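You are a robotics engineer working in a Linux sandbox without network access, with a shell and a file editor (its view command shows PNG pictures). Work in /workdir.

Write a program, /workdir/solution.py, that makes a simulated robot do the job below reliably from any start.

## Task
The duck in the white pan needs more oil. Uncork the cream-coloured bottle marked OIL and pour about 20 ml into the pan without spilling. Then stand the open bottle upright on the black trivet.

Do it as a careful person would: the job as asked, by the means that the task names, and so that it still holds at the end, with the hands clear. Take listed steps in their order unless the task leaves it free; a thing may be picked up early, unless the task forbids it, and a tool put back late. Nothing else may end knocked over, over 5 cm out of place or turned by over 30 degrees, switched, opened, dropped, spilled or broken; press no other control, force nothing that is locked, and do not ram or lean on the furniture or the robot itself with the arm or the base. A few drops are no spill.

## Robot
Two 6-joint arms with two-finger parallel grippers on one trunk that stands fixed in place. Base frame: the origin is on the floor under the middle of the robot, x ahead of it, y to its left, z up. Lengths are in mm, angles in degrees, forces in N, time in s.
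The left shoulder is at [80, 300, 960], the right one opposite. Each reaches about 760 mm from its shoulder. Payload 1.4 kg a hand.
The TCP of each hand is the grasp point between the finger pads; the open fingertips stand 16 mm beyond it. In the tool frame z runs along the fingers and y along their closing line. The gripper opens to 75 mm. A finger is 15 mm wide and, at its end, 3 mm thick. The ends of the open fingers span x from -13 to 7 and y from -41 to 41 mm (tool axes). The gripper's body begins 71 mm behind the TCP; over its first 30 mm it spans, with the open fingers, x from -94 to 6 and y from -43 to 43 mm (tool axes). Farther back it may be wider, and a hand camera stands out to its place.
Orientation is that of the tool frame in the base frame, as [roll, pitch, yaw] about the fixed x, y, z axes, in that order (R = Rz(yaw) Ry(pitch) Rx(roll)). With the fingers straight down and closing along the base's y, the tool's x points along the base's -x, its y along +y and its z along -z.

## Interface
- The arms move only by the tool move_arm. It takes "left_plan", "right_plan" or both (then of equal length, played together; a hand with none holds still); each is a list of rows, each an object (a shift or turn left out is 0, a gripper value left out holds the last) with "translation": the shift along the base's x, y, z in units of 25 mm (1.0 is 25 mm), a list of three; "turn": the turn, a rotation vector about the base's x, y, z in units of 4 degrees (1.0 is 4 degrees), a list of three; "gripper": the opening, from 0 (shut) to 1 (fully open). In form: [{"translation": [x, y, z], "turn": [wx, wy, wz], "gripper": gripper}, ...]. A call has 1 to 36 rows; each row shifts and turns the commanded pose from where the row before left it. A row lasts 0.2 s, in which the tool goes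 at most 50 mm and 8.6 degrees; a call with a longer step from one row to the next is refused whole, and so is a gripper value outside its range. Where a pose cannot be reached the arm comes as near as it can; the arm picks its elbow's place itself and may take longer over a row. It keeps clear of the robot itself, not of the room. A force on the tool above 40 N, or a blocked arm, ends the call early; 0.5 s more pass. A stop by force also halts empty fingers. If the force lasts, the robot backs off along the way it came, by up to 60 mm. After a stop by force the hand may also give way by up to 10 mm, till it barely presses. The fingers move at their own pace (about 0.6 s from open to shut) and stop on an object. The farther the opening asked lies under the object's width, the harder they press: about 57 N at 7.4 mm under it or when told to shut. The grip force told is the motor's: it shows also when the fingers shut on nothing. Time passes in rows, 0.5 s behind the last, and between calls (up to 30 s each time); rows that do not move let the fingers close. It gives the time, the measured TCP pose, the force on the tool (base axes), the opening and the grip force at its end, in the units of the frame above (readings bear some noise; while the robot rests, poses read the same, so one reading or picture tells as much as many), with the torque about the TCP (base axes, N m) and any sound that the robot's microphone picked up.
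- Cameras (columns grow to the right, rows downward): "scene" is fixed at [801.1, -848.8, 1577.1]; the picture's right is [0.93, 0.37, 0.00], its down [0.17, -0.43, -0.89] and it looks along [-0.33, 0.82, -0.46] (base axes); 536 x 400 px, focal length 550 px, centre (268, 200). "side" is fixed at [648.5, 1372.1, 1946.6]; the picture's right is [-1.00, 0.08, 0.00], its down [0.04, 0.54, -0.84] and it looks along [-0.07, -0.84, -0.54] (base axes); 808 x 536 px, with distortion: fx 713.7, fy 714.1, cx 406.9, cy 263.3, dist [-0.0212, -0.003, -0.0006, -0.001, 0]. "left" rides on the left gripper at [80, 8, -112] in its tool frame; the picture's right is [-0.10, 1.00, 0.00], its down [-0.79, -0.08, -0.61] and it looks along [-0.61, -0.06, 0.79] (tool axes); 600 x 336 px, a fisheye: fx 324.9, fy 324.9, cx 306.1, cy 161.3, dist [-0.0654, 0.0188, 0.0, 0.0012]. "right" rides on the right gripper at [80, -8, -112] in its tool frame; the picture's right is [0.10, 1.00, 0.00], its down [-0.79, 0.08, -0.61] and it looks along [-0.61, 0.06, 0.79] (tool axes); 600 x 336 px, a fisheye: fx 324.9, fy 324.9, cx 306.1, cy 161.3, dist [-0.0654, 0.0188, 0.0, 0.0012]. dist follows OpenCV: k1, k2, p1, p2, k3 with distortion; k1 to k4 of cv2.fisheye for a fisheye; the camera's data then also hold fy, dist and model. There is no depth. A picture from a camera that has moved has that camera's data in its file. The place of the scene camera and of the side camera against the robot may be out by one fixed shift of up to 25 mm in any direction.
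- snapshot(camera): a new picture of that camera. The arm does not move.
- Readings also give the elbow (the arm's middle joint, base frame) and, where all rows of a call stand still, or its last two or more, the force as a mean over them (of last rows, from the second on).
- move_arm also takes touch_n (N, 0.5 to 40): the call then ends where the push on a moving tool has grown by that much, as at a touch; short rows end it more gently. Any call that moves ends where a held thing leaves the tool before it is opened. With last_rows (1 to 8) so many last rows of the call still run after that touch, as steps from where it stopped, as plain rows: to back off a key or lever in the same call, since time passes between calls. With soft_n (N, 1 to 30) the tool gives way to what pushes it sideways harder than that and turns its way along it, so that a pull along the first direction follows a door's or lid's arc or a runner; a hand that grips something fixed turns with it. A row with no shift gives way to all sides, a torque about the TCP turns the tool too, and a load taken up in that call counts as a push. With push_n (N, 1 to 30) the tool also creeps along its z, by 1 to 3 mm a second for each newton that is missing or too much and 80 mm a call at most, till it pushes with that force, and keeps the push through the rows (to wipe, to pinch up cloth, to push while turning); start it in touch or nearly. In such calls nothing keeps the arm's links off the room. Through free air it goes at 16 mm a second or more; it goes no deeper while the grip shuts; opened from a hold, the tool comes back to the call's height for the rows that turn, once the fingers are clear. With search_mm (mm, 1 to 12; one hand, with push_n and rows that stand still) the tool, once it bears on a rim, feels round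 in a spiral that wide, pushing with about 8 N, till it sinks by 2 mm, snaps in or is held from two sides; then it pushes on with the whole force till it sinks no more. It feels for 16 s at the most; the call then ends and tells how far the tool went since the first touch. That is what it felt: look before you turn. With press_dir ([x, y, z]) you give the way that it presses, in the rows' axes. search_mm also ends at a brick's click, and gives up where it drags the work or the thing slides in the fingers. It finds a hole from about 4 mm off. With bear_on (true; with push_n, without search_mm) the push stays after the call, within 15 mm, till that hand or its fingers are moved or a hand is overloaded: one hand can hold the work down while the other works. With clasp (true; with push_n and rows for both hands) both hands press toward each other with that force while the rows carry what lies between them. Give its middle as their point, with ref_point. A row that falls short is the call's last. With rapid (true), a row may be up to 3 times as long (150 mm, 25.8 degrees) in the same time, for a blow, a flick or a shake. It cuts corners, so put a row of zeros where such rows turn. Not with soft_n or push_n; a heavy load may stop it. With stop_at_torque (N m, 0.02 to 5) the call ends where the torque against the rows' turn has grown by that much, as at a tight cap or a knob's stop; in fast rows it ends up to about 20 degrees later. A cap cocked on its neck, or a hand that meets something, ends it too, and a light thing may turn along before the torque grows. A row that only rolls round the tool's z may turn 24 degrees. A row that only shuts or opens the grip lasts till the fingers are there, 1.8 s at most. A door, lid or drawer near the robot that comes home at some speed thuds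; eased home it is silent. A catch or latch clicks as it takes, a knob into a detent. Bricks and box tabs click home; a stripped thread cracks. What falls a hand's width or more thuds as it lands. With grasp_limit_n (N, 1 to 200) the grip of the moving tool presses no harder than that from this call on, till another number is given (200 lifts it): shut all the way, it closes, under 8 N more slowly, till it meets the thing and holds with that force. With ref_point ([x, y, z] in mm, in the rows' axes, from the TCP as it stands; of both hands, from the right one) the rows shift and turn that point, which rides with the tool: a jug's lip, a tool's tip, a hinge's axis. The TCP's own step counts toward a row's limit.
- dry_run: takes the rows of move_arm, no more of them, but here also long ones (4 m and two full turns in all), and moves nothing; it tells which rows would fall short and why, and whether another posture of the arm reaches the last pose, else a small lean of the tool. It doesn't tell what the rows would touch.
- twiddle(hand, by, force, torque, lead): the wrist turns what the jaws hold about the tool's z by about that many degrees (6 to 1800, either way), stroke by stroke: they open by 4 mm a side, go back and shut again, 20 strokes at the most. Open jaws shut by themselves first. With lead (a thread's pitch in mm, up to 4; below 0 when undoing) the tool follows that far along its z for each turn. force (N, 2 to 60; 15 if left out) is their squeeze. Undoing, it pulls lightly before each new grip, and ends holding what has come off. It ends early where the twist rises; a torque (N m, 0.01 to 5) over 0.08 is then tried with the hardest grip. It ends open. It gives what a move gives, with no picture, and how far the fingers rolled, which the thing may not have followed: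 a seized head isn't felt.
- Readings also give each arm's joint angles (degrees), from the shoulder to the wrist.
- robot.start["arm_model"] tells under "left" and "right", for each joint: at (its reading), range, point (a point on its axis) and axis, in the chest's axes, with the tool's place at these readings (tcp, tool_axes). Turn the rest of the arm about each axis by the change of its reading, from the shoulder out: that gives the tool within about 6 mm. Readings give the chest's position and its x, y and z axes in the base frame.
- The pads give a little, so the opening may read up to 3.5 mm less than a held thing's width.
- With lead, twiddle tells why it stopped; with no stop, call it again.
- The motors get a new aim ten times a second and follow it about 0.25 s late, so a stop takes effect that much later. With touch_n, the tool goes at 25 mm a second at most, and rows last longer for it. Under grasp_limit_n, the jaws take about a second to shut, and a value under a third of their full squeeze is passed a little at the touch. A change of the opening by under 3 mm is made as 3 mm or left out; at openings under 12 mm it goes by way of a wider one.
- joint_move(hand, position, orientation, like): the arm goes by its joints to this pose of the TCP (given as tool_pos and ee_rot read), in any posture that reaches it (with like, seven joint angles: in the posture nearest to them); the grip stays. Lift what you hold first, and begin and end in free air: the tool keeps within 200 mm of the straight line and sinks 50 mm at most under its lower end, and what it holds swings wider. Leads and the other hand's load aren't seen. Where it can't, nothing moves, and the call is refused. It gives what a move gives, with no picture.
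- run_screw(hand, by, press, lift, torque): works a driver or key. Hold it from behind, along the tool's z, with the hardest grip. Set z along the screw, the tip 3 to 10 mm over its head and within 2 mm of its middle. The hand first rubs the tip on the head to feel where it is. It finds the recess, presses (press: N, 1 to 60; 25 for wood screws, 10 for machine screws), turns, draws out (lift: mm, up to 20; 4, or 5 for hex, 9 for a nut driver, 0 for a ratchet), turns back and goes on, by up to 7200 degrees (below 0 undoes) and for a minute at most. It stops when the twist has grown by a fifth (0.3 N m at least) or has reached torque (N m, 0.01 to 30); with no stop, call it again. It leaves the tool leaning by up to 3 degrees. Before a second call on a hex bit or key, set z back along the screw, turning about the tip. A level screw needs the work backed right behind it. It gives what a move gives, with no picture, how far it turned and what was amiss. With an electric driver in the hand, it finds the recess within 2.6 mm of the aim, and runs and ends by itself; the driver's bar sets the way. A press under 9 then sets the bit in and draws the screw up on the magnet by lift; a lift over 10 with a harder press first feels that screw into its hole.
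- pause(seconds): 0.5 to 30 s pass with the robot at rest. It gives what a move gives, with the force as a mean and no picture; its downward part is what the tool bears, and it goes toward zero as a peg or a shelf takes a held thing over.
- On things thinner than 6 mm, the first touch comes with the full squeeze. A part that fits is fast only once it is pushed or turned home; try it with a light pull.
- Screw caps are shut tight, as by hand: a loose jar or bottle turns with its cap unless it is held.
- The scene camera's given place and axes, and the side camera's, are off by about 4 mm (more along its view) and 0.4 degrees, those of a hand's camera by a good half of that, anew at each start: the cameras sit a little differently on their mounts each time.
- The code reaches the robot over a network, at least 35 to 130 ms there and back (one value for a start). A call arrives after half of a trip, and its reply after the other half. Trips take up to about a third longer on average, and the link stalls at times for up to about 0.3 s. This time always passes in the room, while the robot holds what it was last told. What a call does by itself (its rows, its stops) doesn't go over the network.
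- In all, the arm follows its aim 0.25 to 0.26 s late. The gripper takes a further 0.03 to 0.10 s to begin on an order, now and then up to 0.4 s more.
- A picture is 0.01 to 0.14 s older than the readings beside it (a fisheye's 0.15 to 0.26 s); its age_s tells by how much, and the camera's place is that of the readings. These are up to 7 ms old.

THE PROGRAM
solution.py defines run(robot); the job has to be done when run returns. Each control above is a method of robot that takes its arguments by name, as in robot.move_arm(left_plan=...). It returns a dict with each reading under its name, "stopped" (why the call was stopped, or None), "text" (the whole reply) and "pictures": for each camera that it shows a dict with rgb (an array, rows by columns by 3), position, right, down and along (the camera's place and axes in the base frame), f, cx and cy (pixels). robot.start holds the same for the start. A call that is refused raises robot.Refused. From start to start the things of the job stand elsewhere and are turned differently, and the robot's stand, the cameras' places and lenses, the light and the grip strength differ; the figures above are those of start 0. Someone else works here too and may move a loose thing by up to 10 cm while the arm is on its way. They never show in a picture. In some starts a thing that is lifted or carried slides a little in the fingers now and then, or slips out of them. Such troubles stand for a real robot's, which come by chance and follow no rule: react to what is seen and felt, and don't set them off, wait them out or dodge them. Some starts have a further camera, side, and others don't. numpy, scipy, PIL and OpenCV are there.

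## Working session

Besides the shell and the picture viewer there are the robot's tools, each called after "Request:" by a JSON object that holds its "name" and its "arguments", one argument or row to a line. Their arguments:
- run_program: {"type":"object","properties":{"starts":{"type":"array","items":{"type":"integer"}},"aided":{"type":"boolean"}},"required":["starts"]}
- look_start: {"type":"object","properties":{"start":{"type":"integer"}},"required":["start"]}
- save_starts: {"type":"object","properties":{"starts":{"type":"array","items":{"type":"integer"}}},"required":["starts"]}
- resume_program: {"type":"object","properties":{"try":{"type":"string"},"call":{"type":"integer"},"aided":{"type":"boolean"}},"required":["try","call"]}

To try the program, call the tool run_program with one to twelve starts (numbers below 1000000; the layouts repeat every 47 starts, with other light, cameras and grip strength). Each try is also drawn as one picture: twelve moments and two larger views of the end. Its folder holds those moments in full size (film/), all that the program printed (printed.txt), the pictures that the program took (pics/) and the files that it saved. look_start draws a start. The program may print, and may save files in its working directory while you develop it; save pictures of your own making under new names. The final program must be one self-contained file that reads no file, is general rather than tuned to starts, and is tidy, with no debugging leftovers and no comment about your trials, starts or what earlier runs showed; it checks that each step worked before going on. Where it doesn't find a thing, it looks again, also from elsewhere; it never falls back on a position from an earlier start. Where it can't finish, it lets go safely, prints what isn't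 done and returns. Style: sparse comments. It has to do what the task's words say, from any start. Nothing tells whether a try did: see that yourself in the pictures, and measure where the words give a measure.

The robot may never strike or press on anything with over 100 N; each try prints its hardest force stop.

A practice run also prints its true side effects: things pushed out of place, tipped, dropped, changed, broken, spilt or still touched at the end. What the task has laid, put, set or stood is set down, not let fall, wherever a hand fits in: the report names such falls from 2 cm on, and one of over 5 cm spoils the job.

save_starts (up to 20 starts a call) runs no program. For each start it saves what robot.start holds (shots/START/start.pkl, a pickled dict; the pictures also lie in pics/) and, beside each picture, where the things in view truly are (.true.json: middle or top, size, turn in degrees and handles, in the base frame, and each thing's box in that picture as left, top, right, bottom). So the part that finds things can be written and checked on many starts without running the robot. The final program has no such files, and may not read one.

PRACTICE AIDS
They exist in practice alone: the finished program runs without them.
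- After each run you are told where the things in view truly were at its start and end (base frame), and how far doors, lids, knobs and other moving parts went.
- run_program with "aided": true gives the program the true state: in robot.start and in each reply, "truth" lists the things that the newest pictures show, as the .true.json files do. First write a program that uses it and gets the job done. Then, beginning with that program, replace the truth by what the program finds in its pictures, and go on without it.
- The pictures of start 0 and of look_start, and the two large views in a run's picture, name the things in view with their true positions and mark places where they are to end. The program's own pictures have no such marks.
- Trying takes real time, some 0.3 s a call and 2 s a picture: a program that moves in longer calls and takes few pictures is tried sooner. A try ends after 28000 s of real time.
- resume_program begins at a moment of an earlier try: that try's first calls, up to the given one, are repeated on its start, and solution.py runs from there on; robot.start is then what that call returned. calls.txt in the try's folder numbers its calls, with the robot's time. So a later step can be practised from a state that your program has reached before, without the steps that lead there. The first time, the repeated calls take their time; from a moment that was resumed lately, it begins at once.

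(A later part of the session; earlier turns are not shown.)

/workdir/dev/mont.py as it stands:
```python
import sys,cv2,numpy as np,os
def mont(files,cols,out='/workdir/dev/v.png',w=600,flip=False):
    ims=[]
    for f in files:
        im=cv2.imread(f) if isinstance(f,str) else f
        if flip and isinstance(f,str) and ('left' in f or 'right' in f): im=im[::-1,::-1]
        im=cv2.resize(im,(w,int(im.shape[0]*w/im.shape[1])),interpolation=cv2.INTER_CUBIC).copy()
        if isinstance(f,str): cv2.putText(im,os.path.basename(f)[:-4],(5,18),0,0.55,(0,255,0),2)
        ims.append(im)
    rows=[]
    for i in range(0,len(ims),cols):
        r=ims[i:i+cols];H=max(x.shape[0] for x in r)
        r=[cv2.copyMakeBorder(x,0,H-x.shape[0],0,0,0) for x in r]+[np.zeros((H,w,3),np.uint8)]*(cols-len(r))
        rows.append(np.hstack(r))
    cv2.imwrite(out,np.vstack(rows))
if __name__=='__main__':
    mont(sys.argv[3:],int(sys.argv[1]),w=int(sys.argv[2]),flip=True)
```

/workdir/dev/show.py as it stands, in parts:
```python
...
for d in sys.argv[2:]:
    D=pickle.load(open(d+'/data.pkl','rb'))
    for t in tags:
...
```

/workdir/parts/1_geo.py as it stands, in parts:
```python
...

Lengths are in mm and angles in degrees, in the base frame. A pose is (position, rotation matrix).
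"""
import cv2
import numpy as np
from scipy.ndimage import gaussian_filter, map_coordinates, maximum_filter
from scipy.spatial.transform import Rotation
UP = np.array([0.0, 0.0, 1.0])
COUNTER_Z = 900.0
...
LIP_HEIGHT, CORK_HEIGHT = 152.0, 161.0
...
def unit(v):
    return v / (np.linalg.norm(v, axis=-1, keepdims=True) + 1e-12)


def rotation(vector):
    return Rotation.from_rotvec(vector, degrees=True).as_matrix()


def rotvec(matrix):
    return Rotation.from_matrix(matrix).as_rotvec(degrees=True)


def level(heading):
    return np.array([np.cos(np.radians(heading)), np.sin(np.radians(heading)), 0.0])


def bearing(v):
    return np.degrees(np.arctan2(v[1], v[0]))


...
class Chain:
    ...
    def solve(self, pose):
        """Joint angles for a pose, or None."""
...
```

View /workdir/dev/v.png

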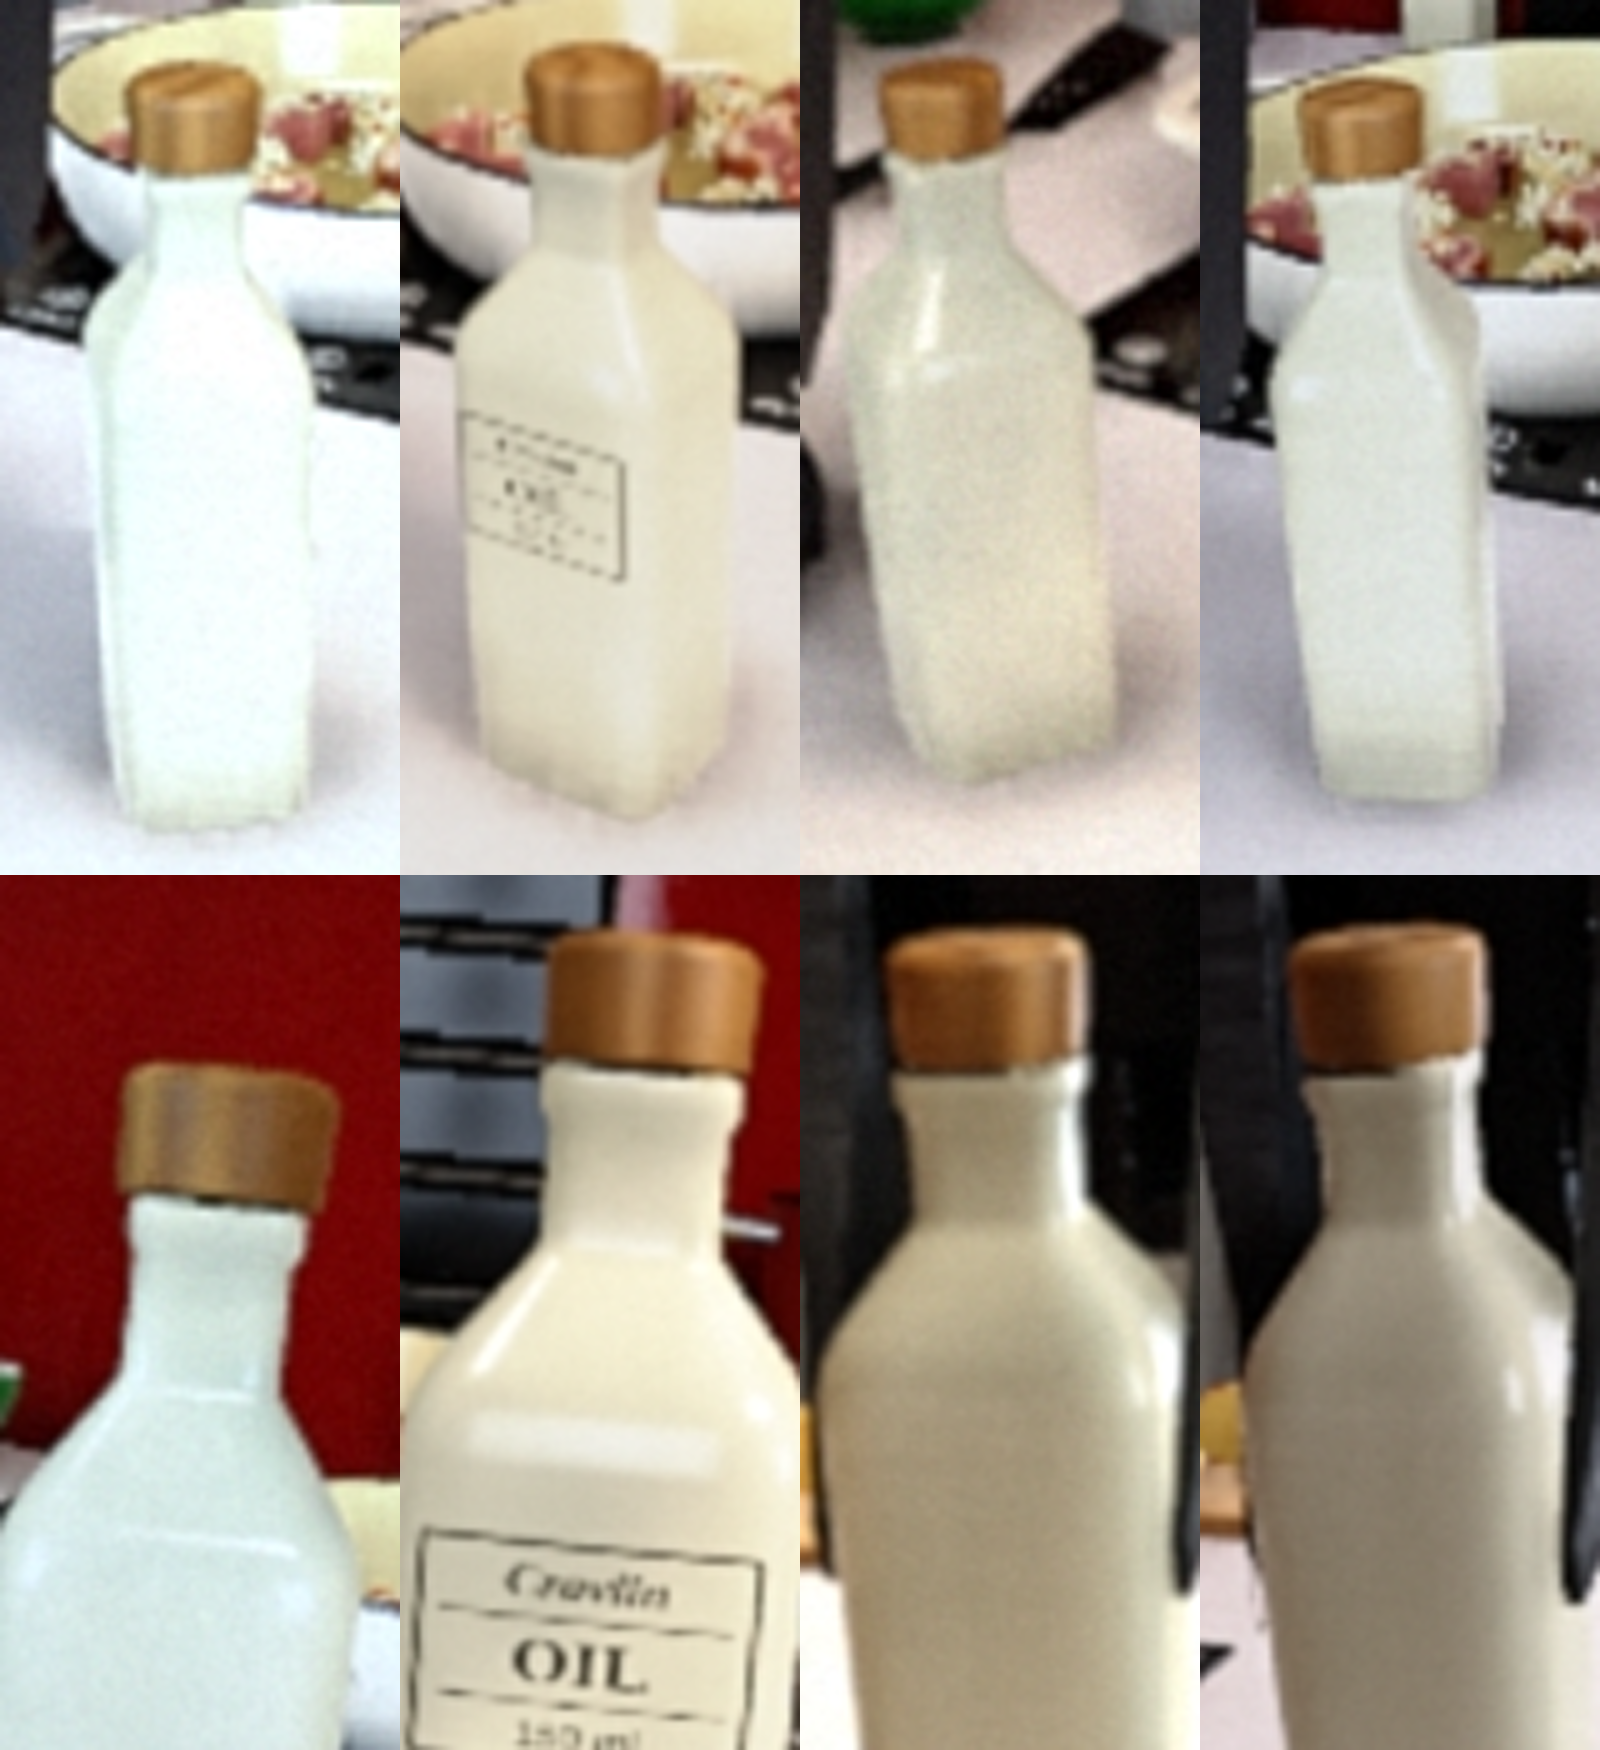

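```bash
cd /workdir && cat > parts/2_vision.py <<'E'
# ---------------------------------------------------------------- pictures

def ramp(x, low, high):
    return np.clip((x - low) / (high - low), 0, 1)


def sample(image, pixels):
    flat = pixels.reshape(-1, pixels.shape[-2], 2).astype(np.float32)
    values = cv2.remap(image, flat, None, cv2.INTER_LINEAR, borderMode=cv2.BORDER_REPLICATE)
    return values.reshape(pixels.shape[:-1] + image.shape[2:])


class View:
    """A picture with its camera; for a hand's camera also the hand's pose and opening."""

    def __init__(self, picture, hand=None, gap=None):
        self.rgb = np.asarray(picture["rgb"], np.float32)[..., :3]
        self.eye = np.array(picture["position"], float)
        self.axes = Rotation.from_matrix([picture[key] for key in ("right", "down", "along")]).as_matrix()
        self.focal = np.array([picture["f"], picture.get("fy", picture["f"])])
        self.middle = np.array([picture["cx"], picture["cy"]])
        self.dist = picture.get("dist", [0.0] * 5)
        self.fisheye = picture.get("model") == "fisheye"
        self.hand, self.gap = hand, gap

    def project(self, points):
        x, y, z = np.moveaxis((points - self.eye) @ self.axes.T, -1, 0)
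        k = self.dist
        if self.fisheye:
            r = np.hypot(x, y) + 1e-9
            angle = np.arctan2(r, z)
            gain = angle * np.polyval([k[3], k[2], k[1], k[0], 1], angle ** 2) / r
        else:
            z = np.maximum(z, 1e-3)
            r2 = np.minimum((x * x + y * y) / z ** 2, 1.5)
            gain = np.polyval([k[4], k[1], k[0], 1], r2) / z
        return np.stack([x * gain, y * gain], -1) * self.focal + self.middle

    def sees(self, points):
        """Which points lie in the picture and not behind the camera's own gripper."""
        u, v = np.moveaxis(self.project(points), -1, 0)
        seen = (u > 2) & (v > 2) & (u < self.rgb.shape[1] - 3) & (v < self.rgb.shape[0] - 3)
        if self.hand is not None:
            eye, ray = (self.eye - self.hand[0]) @ self.hand[1], (points - self.eye) @ self.hand[1]
            length = np.linalg.norm(ray, axis=-1)
            for reach in range(78, 190, 6):
                x, y, z = np.moveaxis(eye + ray * (reach / length)[..., None], -1, 0)
                out = np.abs(y) - self.gap / 2
                finger = (z < 18) & (x > 0.93 * z - 30) & (out > 0) & (out < 9 - 0.25 * z)
                body = (z < -66) & (np.abs(y) < 55)
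                seen &= ~((finger | body) & (x < 10) & (reach < length))
        return seen

    @cached_property
    def colour(self):
        """Log brightness, red-green and yellow-blue, scaled so that faint changes of hue count."""
        r, g, b = np.moveaxis(np.log(self.rgb + 30), -1, 0)
        return np.dstack([gaussian_filter((r + g + b) / 3, 0.7),
                          gaussian_filter(2.5 * (r - g), 1.0), gaussian_filter(2.0 * ((r + g) / 2 - b), 1.0)])

    @cached_property
    def tensor(self):
        dv, du = np.gradient(self.colour, axis=(0, 1))
        return np.dstack([(du * du).sum(-1), (dv * dv).sum(-1), (du * dv).sum(-1)])

    def edge(self, pixels, normals):
        """The strength of edges across the normals, less that of edges along them."""
        uu, vv, uv = np.moveaxis(sample(self.tensor, pixels), -1, 0)
        nu, nv = np.moveaxis(normals, -1, 0)
        return np.sqrt(np.maximum((uu - vv) * (nu * nu - nv * nv) + 4 * uv * nu * nv - 0.4 * (uu + vv), 0))

    @cached_property
    def woodiness(self):
        r, g, b = np.moveaxis(gaussian_filter(self.rgb, (0.6, 0.6, 0)), -1, 0)
        hue = (g - b) / np.maximum(r - b, 1)
        return ramp((r - b) / (r + 10), 0.15, 0.45) * ramp(hue, 0.18, 0.33) * ramp(hue, 0.8, 0.65)


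# ---------------------------------------------------------------- the bottle and its cork

def surface(profile, aspect=1.0, power=2.0):
    """Points and normals of a body whose superelliptic section follows a (radius, height) profile."""
    profile = np.array(profile, float)
    rings = np.vstack([np.linspace(a, b, int(np.linalg.norm(b - a) / 3) + 1, endpoint=False)
                       for a, b in zip(profile, profile[1:])] + [profile[-1]])
    angles = np.linspace(0, 2 * np.pi, 48, endpoint=False)
    section = np.column_stack([np.cos(angles), np.sin(angles), 0 * angles])
    section = section / (np.abs(section) ** power).sum(1, keepdims=True) ** (1 / power) * [1, aspect, 0]
    points = rings[:, :1, None] * section + rings[:, 1:, None] * UP
    return points, unit(np.cross(np.roll(points, -1, 1) - np.roll(points, 1, 1), np.gradient(points, axis=0)))


def bottle_shape(p):
    return surface([(20, 0), (22.5, 0.3), (24, 1.5), (24.5, 4), (24.5, p[0]), (p[1], p[0] + 6), (p[2], p[0] + 12), (p[3], p[4]),
                  (p[5], 146), (p[6], 148), (p[6], 151)], 43 / 49, p[7])


def cork_shape(p):
    return surface([(11, p[8]), (p[9] - 0.5, p[8]), (p[9], p[8] + 1), (p[10], 166), (p[10] - 0.6, 168), (p[10] - 2, 169), (9, 169.2)])


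SHAPE = np.array([106, 23.3, 20.3, 11, 131, 11, 12, 5, 153, 13, 13.5])
BOTTLE, CORK = bottle_shape(SHAPE), cork_shape(SHAPE)


def outline(shapes, pose, view):
    """The visible points of the shapes' silhouette, their pixels and the normals in the picture."""
    eye, found = (view.eye - pose[0]) @ pose[1], []
    for points, normals in shapes:
        both = np.concatenate([points, normals], -1)
        facing = ((points - eye) * normals).sum(-1)
        for a, b, fa, fb in ((both, np.roll(both, 1, 1), facing, np.roll(facing, 1, 1)),
                             (both[1:], both[:-1], facing[1:], facing[:-1])):
            cut = fa * fb < 0
            found.append(a[cut] + (b[cut] - a[cut]) * (fa[cut] / (fa[cut] - fb[cut]))[:, None])
    found = np.vstack(found)
    points, normals = pose[0] + found[:, :3] @ pose[1].T, found[:, 3:] @ pose[1].T
    seen = view.sees(points)
    pixels = view.project(points[seen])
    return points[seen], pixels, unit(view.project(points[seen] + normals[seen]) - pixels)


def support(shapes, pose, view):
    """How well the picture's edges bear out the silhouette, from 0 to 1."""
    _, pixels, normals = outline(shapes, pose, view)
    if len(pixels) < 20:
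        return 0.0
    before, on, beyond = view.edge(pixels + np.array([-1.5, 0, 1.5])[:, None, None] * normals, normals)
    return float(np.mean(on / (0.015 + np.maximum(on, np.maximum(before, beyond))) * ramp(on / (1e-6 + np.maximum(before, beyond)), 0.6, 1.3)))


def fit(shapes, pose, view, spread, widths=(4, 3, 2, 1.5, 1, 1), prior=None):
    """Draw the silhouette onto the edges. spread: how far shift (mm) and turn (degrees) may be off the prior."""
    prior = prior or pose
    stiffness = 4 / np.square(spread)
    for width in widths:
        points, pixels, normals = outline(shapes, pose, view)
        if len(pixels) < 20:
            break
        offsets = np.linspace(-2.5, 2.5, 21) * max(width, 1.2)
        strength = view.edge(pixels[:, None] + offsets[:, None] * normals[:, None], normals[:, None])
        near = np.exp(-0.5 * (offsets / (1.5 * width)) ** 2)
        likely = strength ** 2 * (strength / (0.01 + maximum_filter(strength, (1, 7)))) ** 2 / (strength + 0.03) ** 1.5 * near
        total = likely.sum(1) + 1e-9
        wanted = likely @ offsets / total
        weight = total / (total + 0.1) / (1 + (wanted / width) ** 2)
        pivot = pose[0] + 100 * pose[1][:, 2]
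        motions = [axis + 0 * points for axis in pose[1].T] + [np.radians(np.cross(axis, points - pivot)) for axis in pose[1].T]
        jacobian = ((view.project(points + np.array(motions)) - pixels) * normals).sum(-1)
        off = np.r_[(prior[0] + 100 * prior[1][:, 2] - pivot) @ pose[1], rotvec(pose[1].T @ prior[1])]
        step = np.linalg.solve((jacobian * weight) @ jacobian.T + np.diag(stiffness),
                               jacobian @ (weight * wanted) + stiffness * off)
        axes = pose[1] @ rotation(step[3:])
        pose = pivot + pose[1] @ step[:3] - 100 * axes[:, 2], axes
    return pose


def cork_candidates(view, places, count):
    """The places of a grid at which the picture shows a cork-sized spot of wood."""
    pixels = view.project(places)
    scale = view.focal[0] / np.linalg.norm(places - view.eye, axis=-1)[..., None]
    sums = cv2.integral(view.woodiness, sdepth=cv2.CV_32F)

    def total(half):
        return sum(du * dv * sample(sums, pixels + 0.5 + half * scale * [du, dv]) for du in (-1, 1) for dv in (-1, 1))

    score = (total(8) / 256 - (total(26) - total(17)) / 1548) / scale[..., 0] ** 2 * view.sees(places)
    peaks = (score == maximum_filter(score, 7)) & (score > 0.2)
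    return places[peaks][np.argsort(-score[peaks])[:count]]


def grid(origin, first, second):
    return origin + first[:, None] + second[None]


def plane(xs, ys, z):
    return grid(z * UP, np.outer(xs, [1, 0, 0]), np.outer(ys, [0, 1, 0]))


E
sed -i 's/^import cv2$/from functools import cached_property\n\nimport cv2/; s/gaussian_filter, map_coordinates, maximum_filter/gaussian_filter, maximum_filter/' parts/1_geo.py
cat > dev/lib.py <<'E'
import sys,pickle,glob,time,json,os
sys.path.insert(0,'/workdir/dev')
exec(open('/workdir/parts/1_geo.py').read()); exec(open('/workdir/parts/2_vision.py').read())
from mont import mont
np.set_printoptions(precision=1,suppress=True,linewidth=200)
def thing(T,name):
    L=[t for t in T if t['name']==name and 'centre' in t]
    return L[0] if L else None
def draw(view,shapes,pose,label='',size=300,col=(0,255,0),flip=True):
    _,px,_=outline(shapes,pose,view)
    if len(px)==0: px=view.middle[None]
    c=(px.min(0)+px.max(0))/2; h=max(np.ptp(px,axis=0).max()*0.6,20); k=size*2/(2*h)
    M=np.array([[k,0,size/2-k*c[0]],[0,k,size-k*c[1]]])
    im=cv2.warpAffine(view.rgb[:,:,::-1].astype(np.uint8),M,(size,2*size),flags=cv2.INTER_CUBIC)
    for p in px@M[:,:2].T+M[:,2]: cv2.circle(im,tuple(int(round(x)) for x in p),1,col,-1)
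    if flip and view.hand is not None: im=im[::-1,::-1].copy()
    for i,l in enumerate(label.split('\n')): cv2.putText(im,l,(3,16+18*i),0,0.5,(255,0,255),2)
    return im
def load(d):
    D=pickle.load(open(d+'/data.pkl','rb'))
    return {k:(View(v['pic'],v['hand'],v['gap']),v.get('truth')) for k,v in D.items()}
E
cat > dev/t1.py <<'E'
from lib import *
ims=[];sets=[]
for d in sorted(glob.glob('runs/013*')):
    D=load(d); b=thing(D['top'][1],'oil bottle')
    for tag in ('top','A','B','cork'):
        v,T=D[tag]; t=time.time()
        if tag=='cork':
            Tl=rotation(18*level(177)); bb=thing(T,'oil bottle'); ax=Tl@rotation(bb['yaw']*UP); g=(np.array(bb['centre'])-76*ax[:,2],ax)
        else: g=(np.array(b['centre'][:2]+[900.]),rotation(b['yaw']*UP))
        c=g[0]+CORK_HEIGHT*g[1][:,2]; s=np.arange(-45,46,2.)[:,None]
        C=cork_candidates(v,grid(c,s*v.axes[0],s*v.axes[1]),1)
        p=(g[0]+C[0]-c,g[1])
        p=fit([BOTTLE,CORK],p,v,[25,25,25,4,4,4],(8,6,4,3,2,1.5,1,1))
        sc=support([BOTTLE,CORK],p,v)
        print(d[-7:],tag,C[0]-c,p[0]+CORK_HEIGHT*p[1][:,2]-c,rotvec(p[1]@g[1].T),'%.2f'%sc,'%.2fs'%(time.time()-t))
        ims.append(draw(v,[BOTTLE,CORK],p,f'{d[-7:]} {tag} {sc:.2f}',240)); sets.append((d,tag,p))
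mont(ims,8,w=240); pickle.dump(sets,open('dev/sets.pkl','wb'))
E
python3 dev/t1.py
```

```text
_start0 top [ -3.9  -3.1 -12.1] [-26.6 -18.    0.9] [ 1.4 -2.4 -2. ] 0.30 0.04s
_start0 A [  9.1  -8.2 -11.9] [  4.   -6.3 -11.7] [0.7 1.9 2.4] 0.67 0.04s
_start0 B [10.3 -7.  -9.3] [ 10.2  -4.1 -13.3] [-3.4  6.9  0.2] 0.55 0.04s
_start0 cork [-14.9  -0.1  23.1] [-17.2  18.7  20.4] [ 4.9 -1.6 -7.6] 0.25 0.03s
start12 top [ 0.1 -1.1 -0.9] [ 9.4 -0.4 -2.8] [-2.3  1.8 -2. ] 0.55 0.03s
start12 A [-0.8 -2.5  5.2] [3.4 0.8 5.8] [-0.5 -1.1 -2.5] 0.55 0.03s
start12 B [-2.2  1.7  6.5] [0.3 0.6 3.3] [ 0.1  1.1 -1.4] 0.64 0.03s
start12 cork [-3.   0.5  9. ] [-2.9  4.6 10.4] [-2.6 -0.8 -2.1] 0.60 0.03s
_start2 top [-1.4  0.2 -2.8] [-5.5 -6.4  0.3] [-1.9 -1.9  1.3] 0.47 0.03s
_start2 A [ 2.8 -1.2 -0.7] [ 2.8 -5.1 -2.2] [ 0.1 -2.5  1.2] 0.56 0.03s
_start2 B [-2.9  1.1  0.7] [ 3.2  3.9 -1.5] [-4.  -0.4  0.6] 0.55 0.03s
_start2 cork [4.8 1.9 6.9] [ 7.6 -1.8  6.1] [-5.4  2.2  0.9] 0.54 0.03s
_start3 top [ 0.  -1.1 -0.9] [11.2  1.2 -4.3] [-3.4  0.4 -1. ] 0.60 0.03s
_start3 A [ 1.9 -6.3  5.5] [ 8.7 -0.2  5.7] [-0.9 -2.5 -2.6] 0.61 0.03s
_start3 B [-1.3 -3.1  6.8] [7.4 1.3 6. ] [-1.9  1.1 -2.3] 0.61 0.03s
_start3 cork [-3.  -0.2  3. ] [-3.  -6.   4.4] [-5.1 -1.4 -1.1] 0.49 0.03s
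_start7 top [ 0.8  6.5 12.3] [ 9.2  5.8 10.4] [-3.7  0.5  3.6] 0.63 0.03s
_start7 A [ 1.7 -1.9  5.2] [-1.4 -2.3  4.7] [-1.7 -5.2 -2.5] 0.66 0.03s
_start7 B [-6.4  0.8  8. ] [-3.5  5.5  6. ] [-5.2 -1.7  2.6] 0.46 0.03s
_start7 cork [ 8.9  0.9 -7.1] [ 8.2 -8.3 -4.6] [-3.6  3.  -0.3] 0.45 0.03s
_start9 top [ 1.1 -4.8  3.2] [3.  2.1 2.4] [ 1.2  0.7 -0.5] 0.54 0.03s
_start9 A [-0.5 -0.8  1.1] [4.8 0.  1.8] [ 0.5 -0.1 -2.5] 0.70 0.03s
_start9 B [-0.4  1.6  2.7] [ 7.1 -3.6  3.9] [ 1.4  1.9 -1.9] 0.65 0.03s
_start9 cork [-3.   0.1  5. ] [-0.8  1.3  3.7] [-3.4 -0.7 -1.8] 0.59 0.03s
```

View /workdir/dev/v.png

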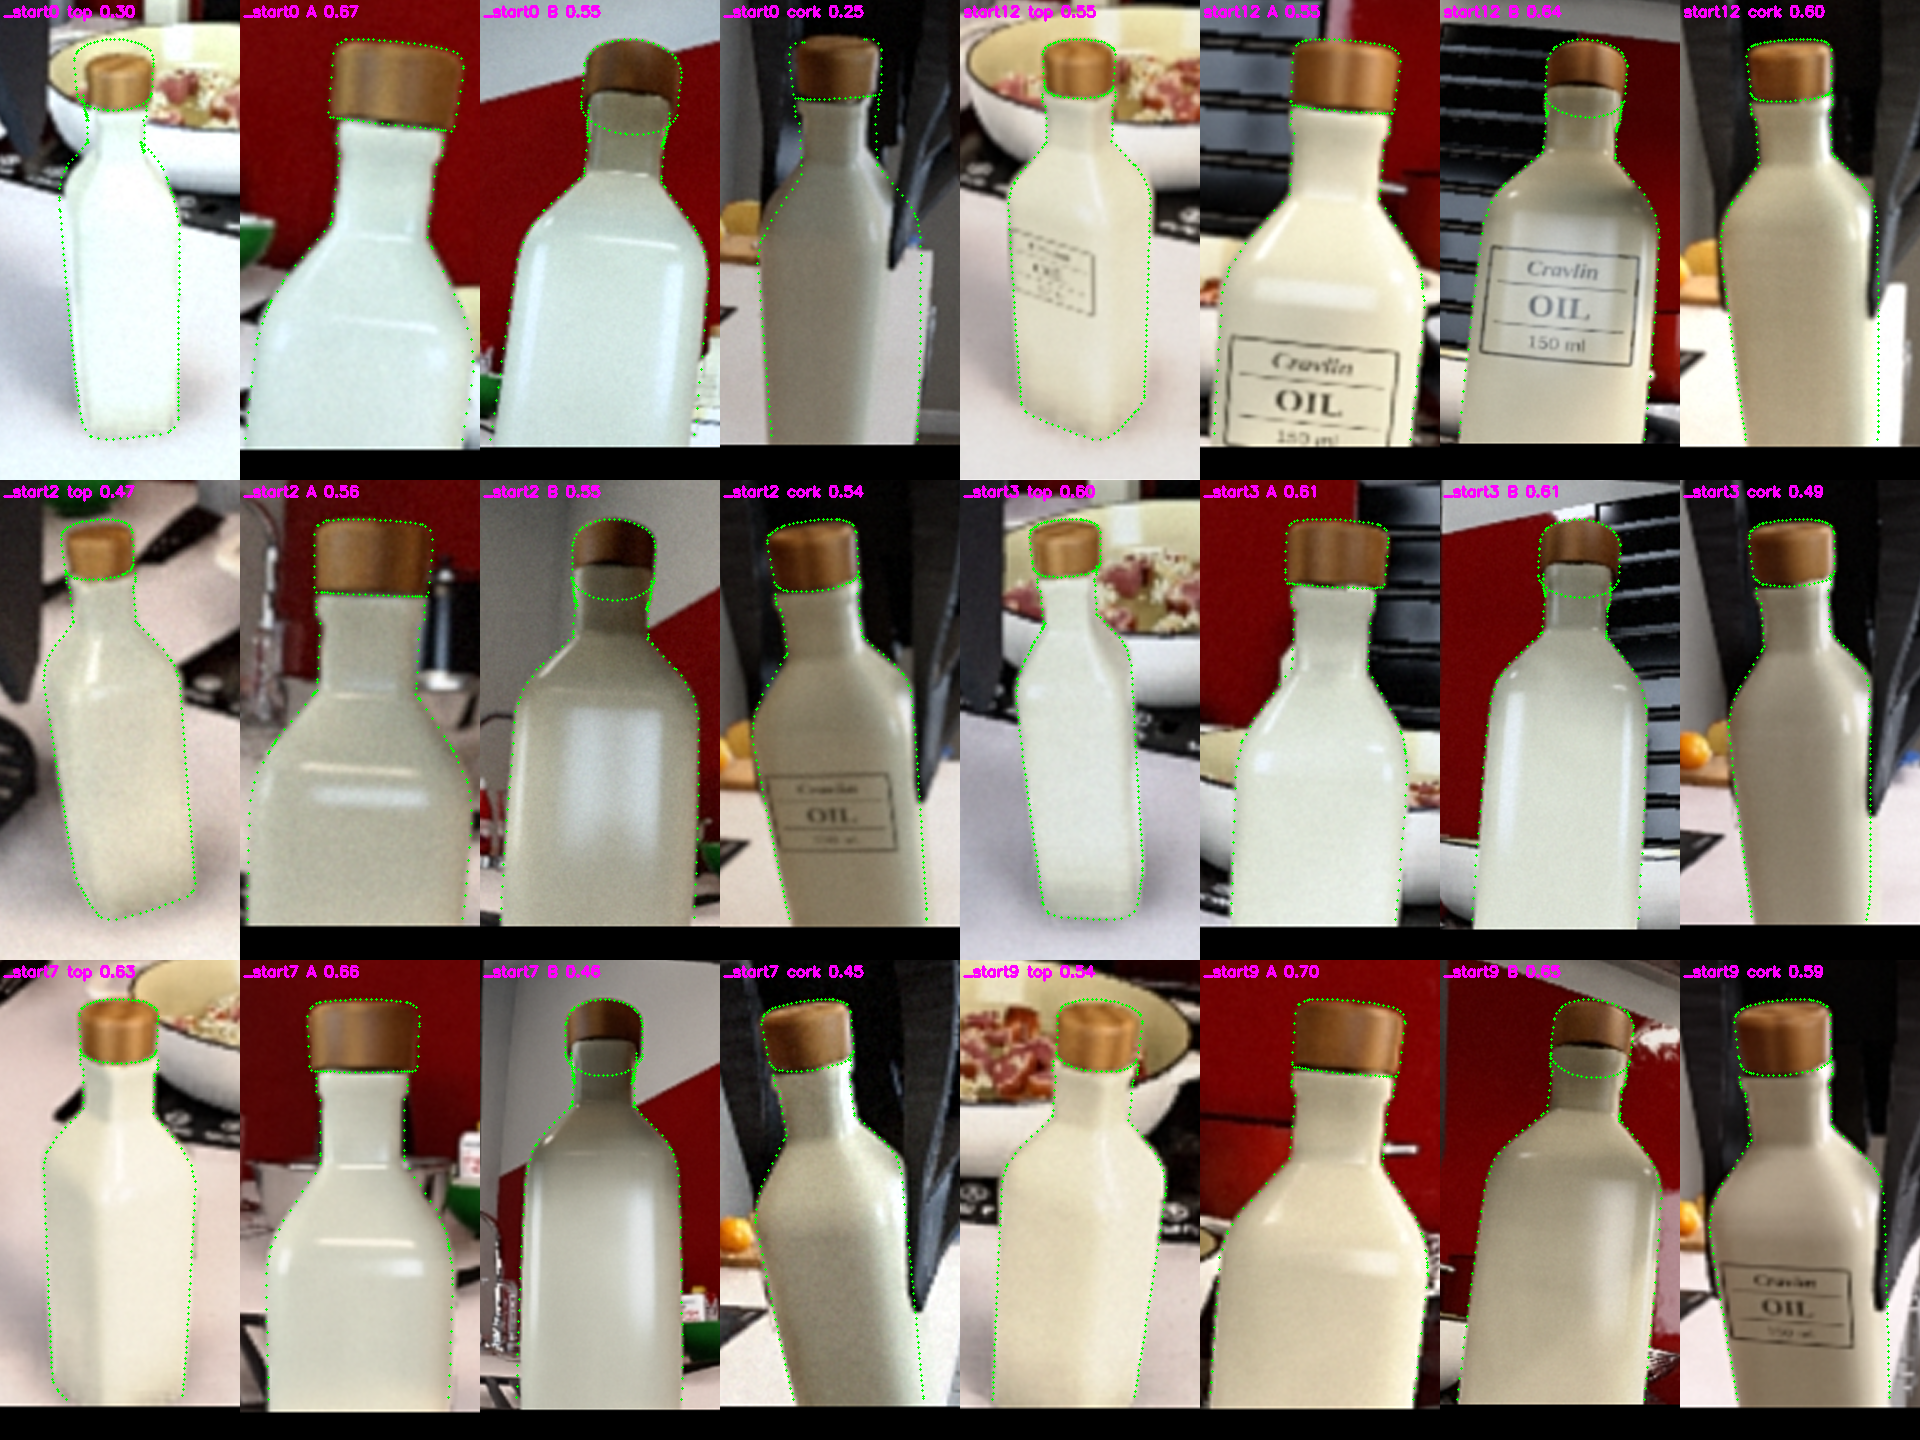

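```bash
cd /workdir && cat > dev/t2.py <<'E'
from lib import *
from scipy.optimize import minimize
sets=[(load(d)[t][0],p) for d,t,p in pickle.load(open('dev/sets.pkl','rb')) if t in('top','A','cork') and not(d.endswith('t0') and t!='A')]
def shapes(p):
    return [surface([(20, 0), (22.5, 0.3), (24, 1.5), (24.5, 4), (24.5, p[0]), (p[1], p[0] + 6), (p[2], p[0] + 12), (p[3], p[4]),
                  (p[5], 146), (p[6], 148), (p[6], 151)], 43 / 49, p[7]), cork_shape(p)]
x=SHAPE.astype(float); st=np.array([2,.4,.5,.3,1,.3,.3,.7,.5,.3,.3])
poses=[p for v,p in sets]
def ev(x,keep=False):
    S=shapes(x); P=[fit(S,p,v,[25,25,25,4,4,4],(1,1),prior=p0) for (v,p0),p in zip(sets,poses)]
    if keep: poses[:]=P
    return np.mean([support(S,p,v) for (v,_),p in zip(sets,P)])
for it in range(7):
    best=ev(x,True); best=ev(x)
    for i in range(len(x)):
        for sg in (1,-1):
            y=x.copy(); y[i]+=sg*st[i]*(1 if it<4 else .5); s=ev(y)
            if s>best: best,x=s,y; break
    print(it,round(best,3),x.round(2).tolist(),flush=True)
E
time python3 dev/t2.py
```

```text
0 0.644 [106.0, 23.7, 20.8, 11.3, 131.0, 11.3, 12.3, 5.7, 153.5, 12.7, 13.5]
1 0.657 [106.0, 23.7, 20.8, 11.3, 131.0, 11.3, 12.6, 5.7, 153.5, 12.7, 13.5]
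2 0.661 [106.0, 23.7, 20.8, 11.3, 131.0, 11.3, 12.6, 5.7, 154.0, 12.7, 13.5]
3 0.661 [106.0, 23.7, 20.8, 11.3, 131.0, 11.3, 12.6, 5.7, 154.0, 12.7, 13.5]
4 0.662 [106.0, 23.9, 20.8, 11.3, 131.0, 11.15, 12.6, 5.35, 154.0, 12.7, 13.5]
5 0.663 [106.0, 23.9, 20.8, 11.3, 131.0, 11.15, 12.45, 5.35, 154.0, 12.7, 13.5]
6 0.663 [106.0, 23.7, 20.8, 11.3, 131.0, 11.15, 12.45, 5.35, 154.0, 12.7, 13.5]
real	0m9.648s
user	0m9.653s
sys	0m0.176s
```

```bash
cd /workdir && python3 - <<'E'
s=open('parts/2_vision.py').read()
a=s.index('def bottle_shape'); b=s.index('def outline')
s=s[:a]+'''BOTTLE = surface([(20, 0), (22.5, 0.3), (24, 1.5), (24.5, 4), (24.5, 106), (23.7, 112), (20.8, 118), (11.3, 131),
                  (11.2, 146), (12.5, 148), (12.5, 151)], aspect=43 / 49, power=5.4)
CORK = surface([(11, 153.9), (12.2, 154), (12.7, 155), (13.5, 166), (12.9, 168), (11.5, 169), (9, 169.2)])


'''+s[b:]
s+='''def cork_of(pose):
    return pose[0] + CORK_HEIGHT * pose[1][:, 2]


def best_fit(shapes, starts, view, spread):
    """The support and the pose of the best fit from any of the starting poses."""
    def ranked(pairs, widths):
        poses = [(fit(shapes, pose, view, spread, widths, start), start) for pose, start in pairs]
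        return sorted(((support(shapes, pose, view), pose, start) for pose, start in poses), key=lambda r: -r[0])

    rough = ranked([(start, start) for start in starts], (3, 2, 1.5))
    fine = ranked([(pose, start) for _, pose, start in rough[:5]], (2, 1.5, 1, 1, 1))
    return fine[0][:2] if fine else (0.0, None)


def bottle_starts(view, corks, axes, yaws=(0,), ranges=(1,), leans=(0,)):
    for cork, yaw, scale, tip in product(corks, yaws, ranges, leans):
        turned = rotation(tip * view.axes[2]) @ axes @ rotation(yaw * UP)
        yield view.eye + scale * (cork - view.eye) - CORK_HEIGHT * turned[:, 2], turned


def search_bottle(view):
    """Look for the corked bottle all over the front of the counter."""
    corks = cork_candidates(view, plane(np.arange(300, 720, 4), np.arange(-480, 400, 4), COUNTER_Z + CORK_HEIGHT), 4)
    if view.hand is None:
        return best_fit([BOTTLE, CORK], bottle_starts(view, corks, np.eye(3), range(0, 180, 30)), view, [10, 10, 4, 1, 1, 20])
    starts = bottle_starts(view, corks[:2], np.eye(3), range(0, 180, 30), (0.8, 0.9, 1, 1.1, 1.22))
    return best_fit([BOTTLE, CORK], starts, view, [25, 25, 25, 4, 4, 20])


def measure_bottle(view, guess, reach, yaws=(0,), ranges=(0.92, 1, 1.08), leans=(-4, 0, 4), twist=4):
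    """Fit the corked bottle within reach of where it is expected."""
    steps = np.arange(-reach, reach + 1, 2.0)
    corks = cork_candidates(view, grid(cork_of(guess), np.outer(steps, view.axes[0]), np.outer(steps, view.axes[1])), 2)
    starts = bottle_starts(view, corks, guess[1], yaws, ranges, leans)
    return best_fit([BOTTLE, CORK], starts, view, [25, 25, 25, 4, 4, twist])


'''
s=s.replace("peaks = (score == maximum_filter(score, 7)) & (score > 0.2)","peaks = (score == maximum_filter(score, 9)) & (score > max(0.15, 0.5 * score.max()))")
open('parts/2_vision.py','w').write(s)
E
sed -i 's/^from functools import cached_property$/from functools import cached_property\nfrom itertools import product/' parts/1_geo.py
cat > dev/t3.py <<'E'
from lib import *
ims=[]
for i in range(40):
    st=pickle.load(open(f'shots/{i}/start.pkl','rb'))
    Ts={c:json.load(open(f'shots/{i}/pics/000_{c}.true.json')) for c in ('scene','side')}
    Ts={c:(T if isinstance(T,list) else T['things']) for c,T in Ts.items()}
    b=thing(Ts['scene']+Ts['side'],'oil bottle'); row=f'{i:2} '
    for c in ('scene','side'):
        v=View(st['pictures'][c]); t=time.time(); sc,p=search_bottle(v)
        if p is None: row+=f'| {c} none'+' '*40; continue
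        e=p[0][:2]-b['centre'][:2]; y=(bearing(p[1][:,0])-b['yaw']+45)%90-45
        row+=f'| {c} {sc:.2f} err {e[0]:5.0f} {e[1]:5.0f} yaw {y:4.0f} {time.time()-t:.1f}s {"BAD" if np.hypot(*e)>35 else "   "}'
        if np.hypot(*e)>35 or sc<.42:
            ims.append(draw(v,[BOTTLE,CORK],p,f'{i} {c} {sc:.2f}',160))
            ims.append(draw(v,[BOTTLE,CORK],(np.array(b['centre'][:2]+[900]),rotation(b['yaw']*UP)),'true',160,(255,0,0)))
    print(row,flush=True)
if ims: mont(ims,12,w=160)
E
python3 dev/t3.py
```

```text
 0 | scene 0.70 err     8    -6 yaw   -4 0.1s    | side 0.62 err    13    25 yaw    3 0.1s    
 1 | scene 0.57 err    -4    17 yaw   -9 0.1s    | side 0.63 err   -13     8 yaw    2 0.1s    
 2 | scene 0.38 err   -24     9 yaw  -12 0.1s    | side 0.51 err   -14     9 yaw    2 0.1s    
 3 | scene 0.68 err    -5   -14 yaw   -7 0.1s    | side 0.59 err    -5   -14 yaw   -5 0.1s    
 4 | scene 0.58 err     2   -18 yaw    1 0.1s    | side 0.48 err   -16   -15 yaw   -1 0.1s    
 5 | scene 0.45 err    -5    -8 yaw   -1 0.1s    | side 0.48 err    11    -0 yaw   -0 0.1s    
 6 | scene 0.25 err    75   213 yaw    7 0.1s BAD| side 0.62 err   -10     7 yaw    4 0.1s    
 7 | scene 0.73 err     0    13 yaw    3 0.1s    | side 0.74 err    -3    -2 yaw   -0 0.1s    
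 8 | scene 0.69 err     8     9 yaw    4 0.1s    | side 0.70 err    12     3 yaw    7 0.1s    
 9 | scene 0.70 err    -2     5 yaw    7 0.1s    | side 0.47 err   -14    -9 yaw   -0 0.1s    
10 | scene 0.50 err     5     1 yaw   -3 0.1s    | side 0.61 err    10    -2 yaw    2 0.1s    
11 | scene 0.52 err    -5     9 yaw    6 0.1s    | side 0.59 err     5    16 yaw   -8 0.1s    
12 | scene 0.48 err   -11   -23 yaw  -14 0.1s    | side 0.59 err    14    -1 yaw   -7 0.1s    
13 | scene 0.68 err     3    10 yaw   10 0.1s    | side 0.53 err    -6     3 yaw    4 0.1s    
14 | scene 0.55 err     4     1 yaw   -1 0.1s    | side 0.52 err     5     7 yaw   -3 0.1s    
15 | scene 0.64 err     4    34 yaw    6 0.1s    | side 0.59 err    -8    10 yaw    2 0.1s    
16 | scene 0.45 err   -11   -17 yaw    7 0.1s    | side 0.56 err   -16    -2 yaw   -1 0.1s    
17 | scene 0.67 err     4     4 yaw    7 0.1s    | side 0.59 err    14     0 yaw    1 0.1s    
18 | scene 0.61 err   -16    -1 yaw   19 0.1s    | side 0.56 err   -12    -5 yaw   -2 0.1s    
19 | scene 0.41 err     4   -11 yaw    9 0.1s    | side 0.42 err   -10   -20 yaw   11 0.1s    
20 | scene 0.63 err    -2    13 yaw    1 0.1s    | side 0.57 err     1    17 yaw   -7 0.1s    
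21 | scene 0.44 err     6   -14 yaw    4 0.1s    | side 0.50 err     5   -12 yaw    5 0.1s    
22 | scene 0.65 err     7     2 yaw    6 0.1s    | side 0.61 err    14     6 yaw   -0 0.2s    
23 | scene 0.55 err     2    -4 yaw    5 0.1s    | side 0.67 err    12    10 yaw   -5 0.2s    
24 | scene 0.62 err     0    28 yaw   -6 0.1s    | side 0.69 err   -10    -9 yaw    2 0.1s    
25 | scene 0.53 err    -2    12 yaw   -2 0.1s    | side 0.54 err     7    23 yaw    1 0.2s    
26 | scene 0.49 err   -12    19 yaw    4 0.1s    | side 0.57 err    -4    12 yaw    0 0.2s    
27 | scene 0.66 err    -0   -17 yaw   -5 0.1s    | side 0.62 err     5    -5 yaw   -7 0.1s    
28 | scene 0.63 err    -8    -5 yaw   -3 0.1s    | side 0.54 err     1    17 yaw   18 0.2s    
29 | scene 0.57 err    10    22 yaw   -1 0.1s    | side 0.51 err    -0    10 yaw    0 0.1s    
30 | scene 0.59 err     4    16 yaw   -1 0.1s    | side 0.52 err     2    16 yaw  -12 0.1s    
31 | scene 0.35 err     4    32 yaw    5 0.1s    | side 0.41 err    -4    11 yaw   -7 0.1s    
32 | scene 0.68 err    18    25 yaw   -4 0.1s    | side 0.54 err    15    20 yaw   -6 0.1s    
33 | scene 0.52 err     6   -16 yaw    3 0.1s    | side 0.74 err     6    -6 yaw   -4 0.1s    
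34 | scene 0.34 err    10   -28 yaw   -3 0.1s    | side 0.50 err    22    14 yaw  -11 0.1s    
35 | scene 0.50 err    11    13 yaw   -6 0.1s    | side 0.56 err    10     1 yaw    7 0.1s    
36 | scene 0.71 err    17    -4 yaw   -8 0.1s    | side 0.53 err     9    -2 yaw    1 0.1s    
37 | scene 0.64 err     6    -9 yaw   -5 0.1s    | side 0.65 err     8     2 yaw    0 0.1s    
38 | scene 0.54 err    10    14 yaw   13 0.1s    | side 0.55 err     4     3 yaw   -1 0.1s    
39 | scene 0.62 err     1    16 yaw   13 0.1s    | side 0.52 err   -18     9 yaw    2 0.2s    
```

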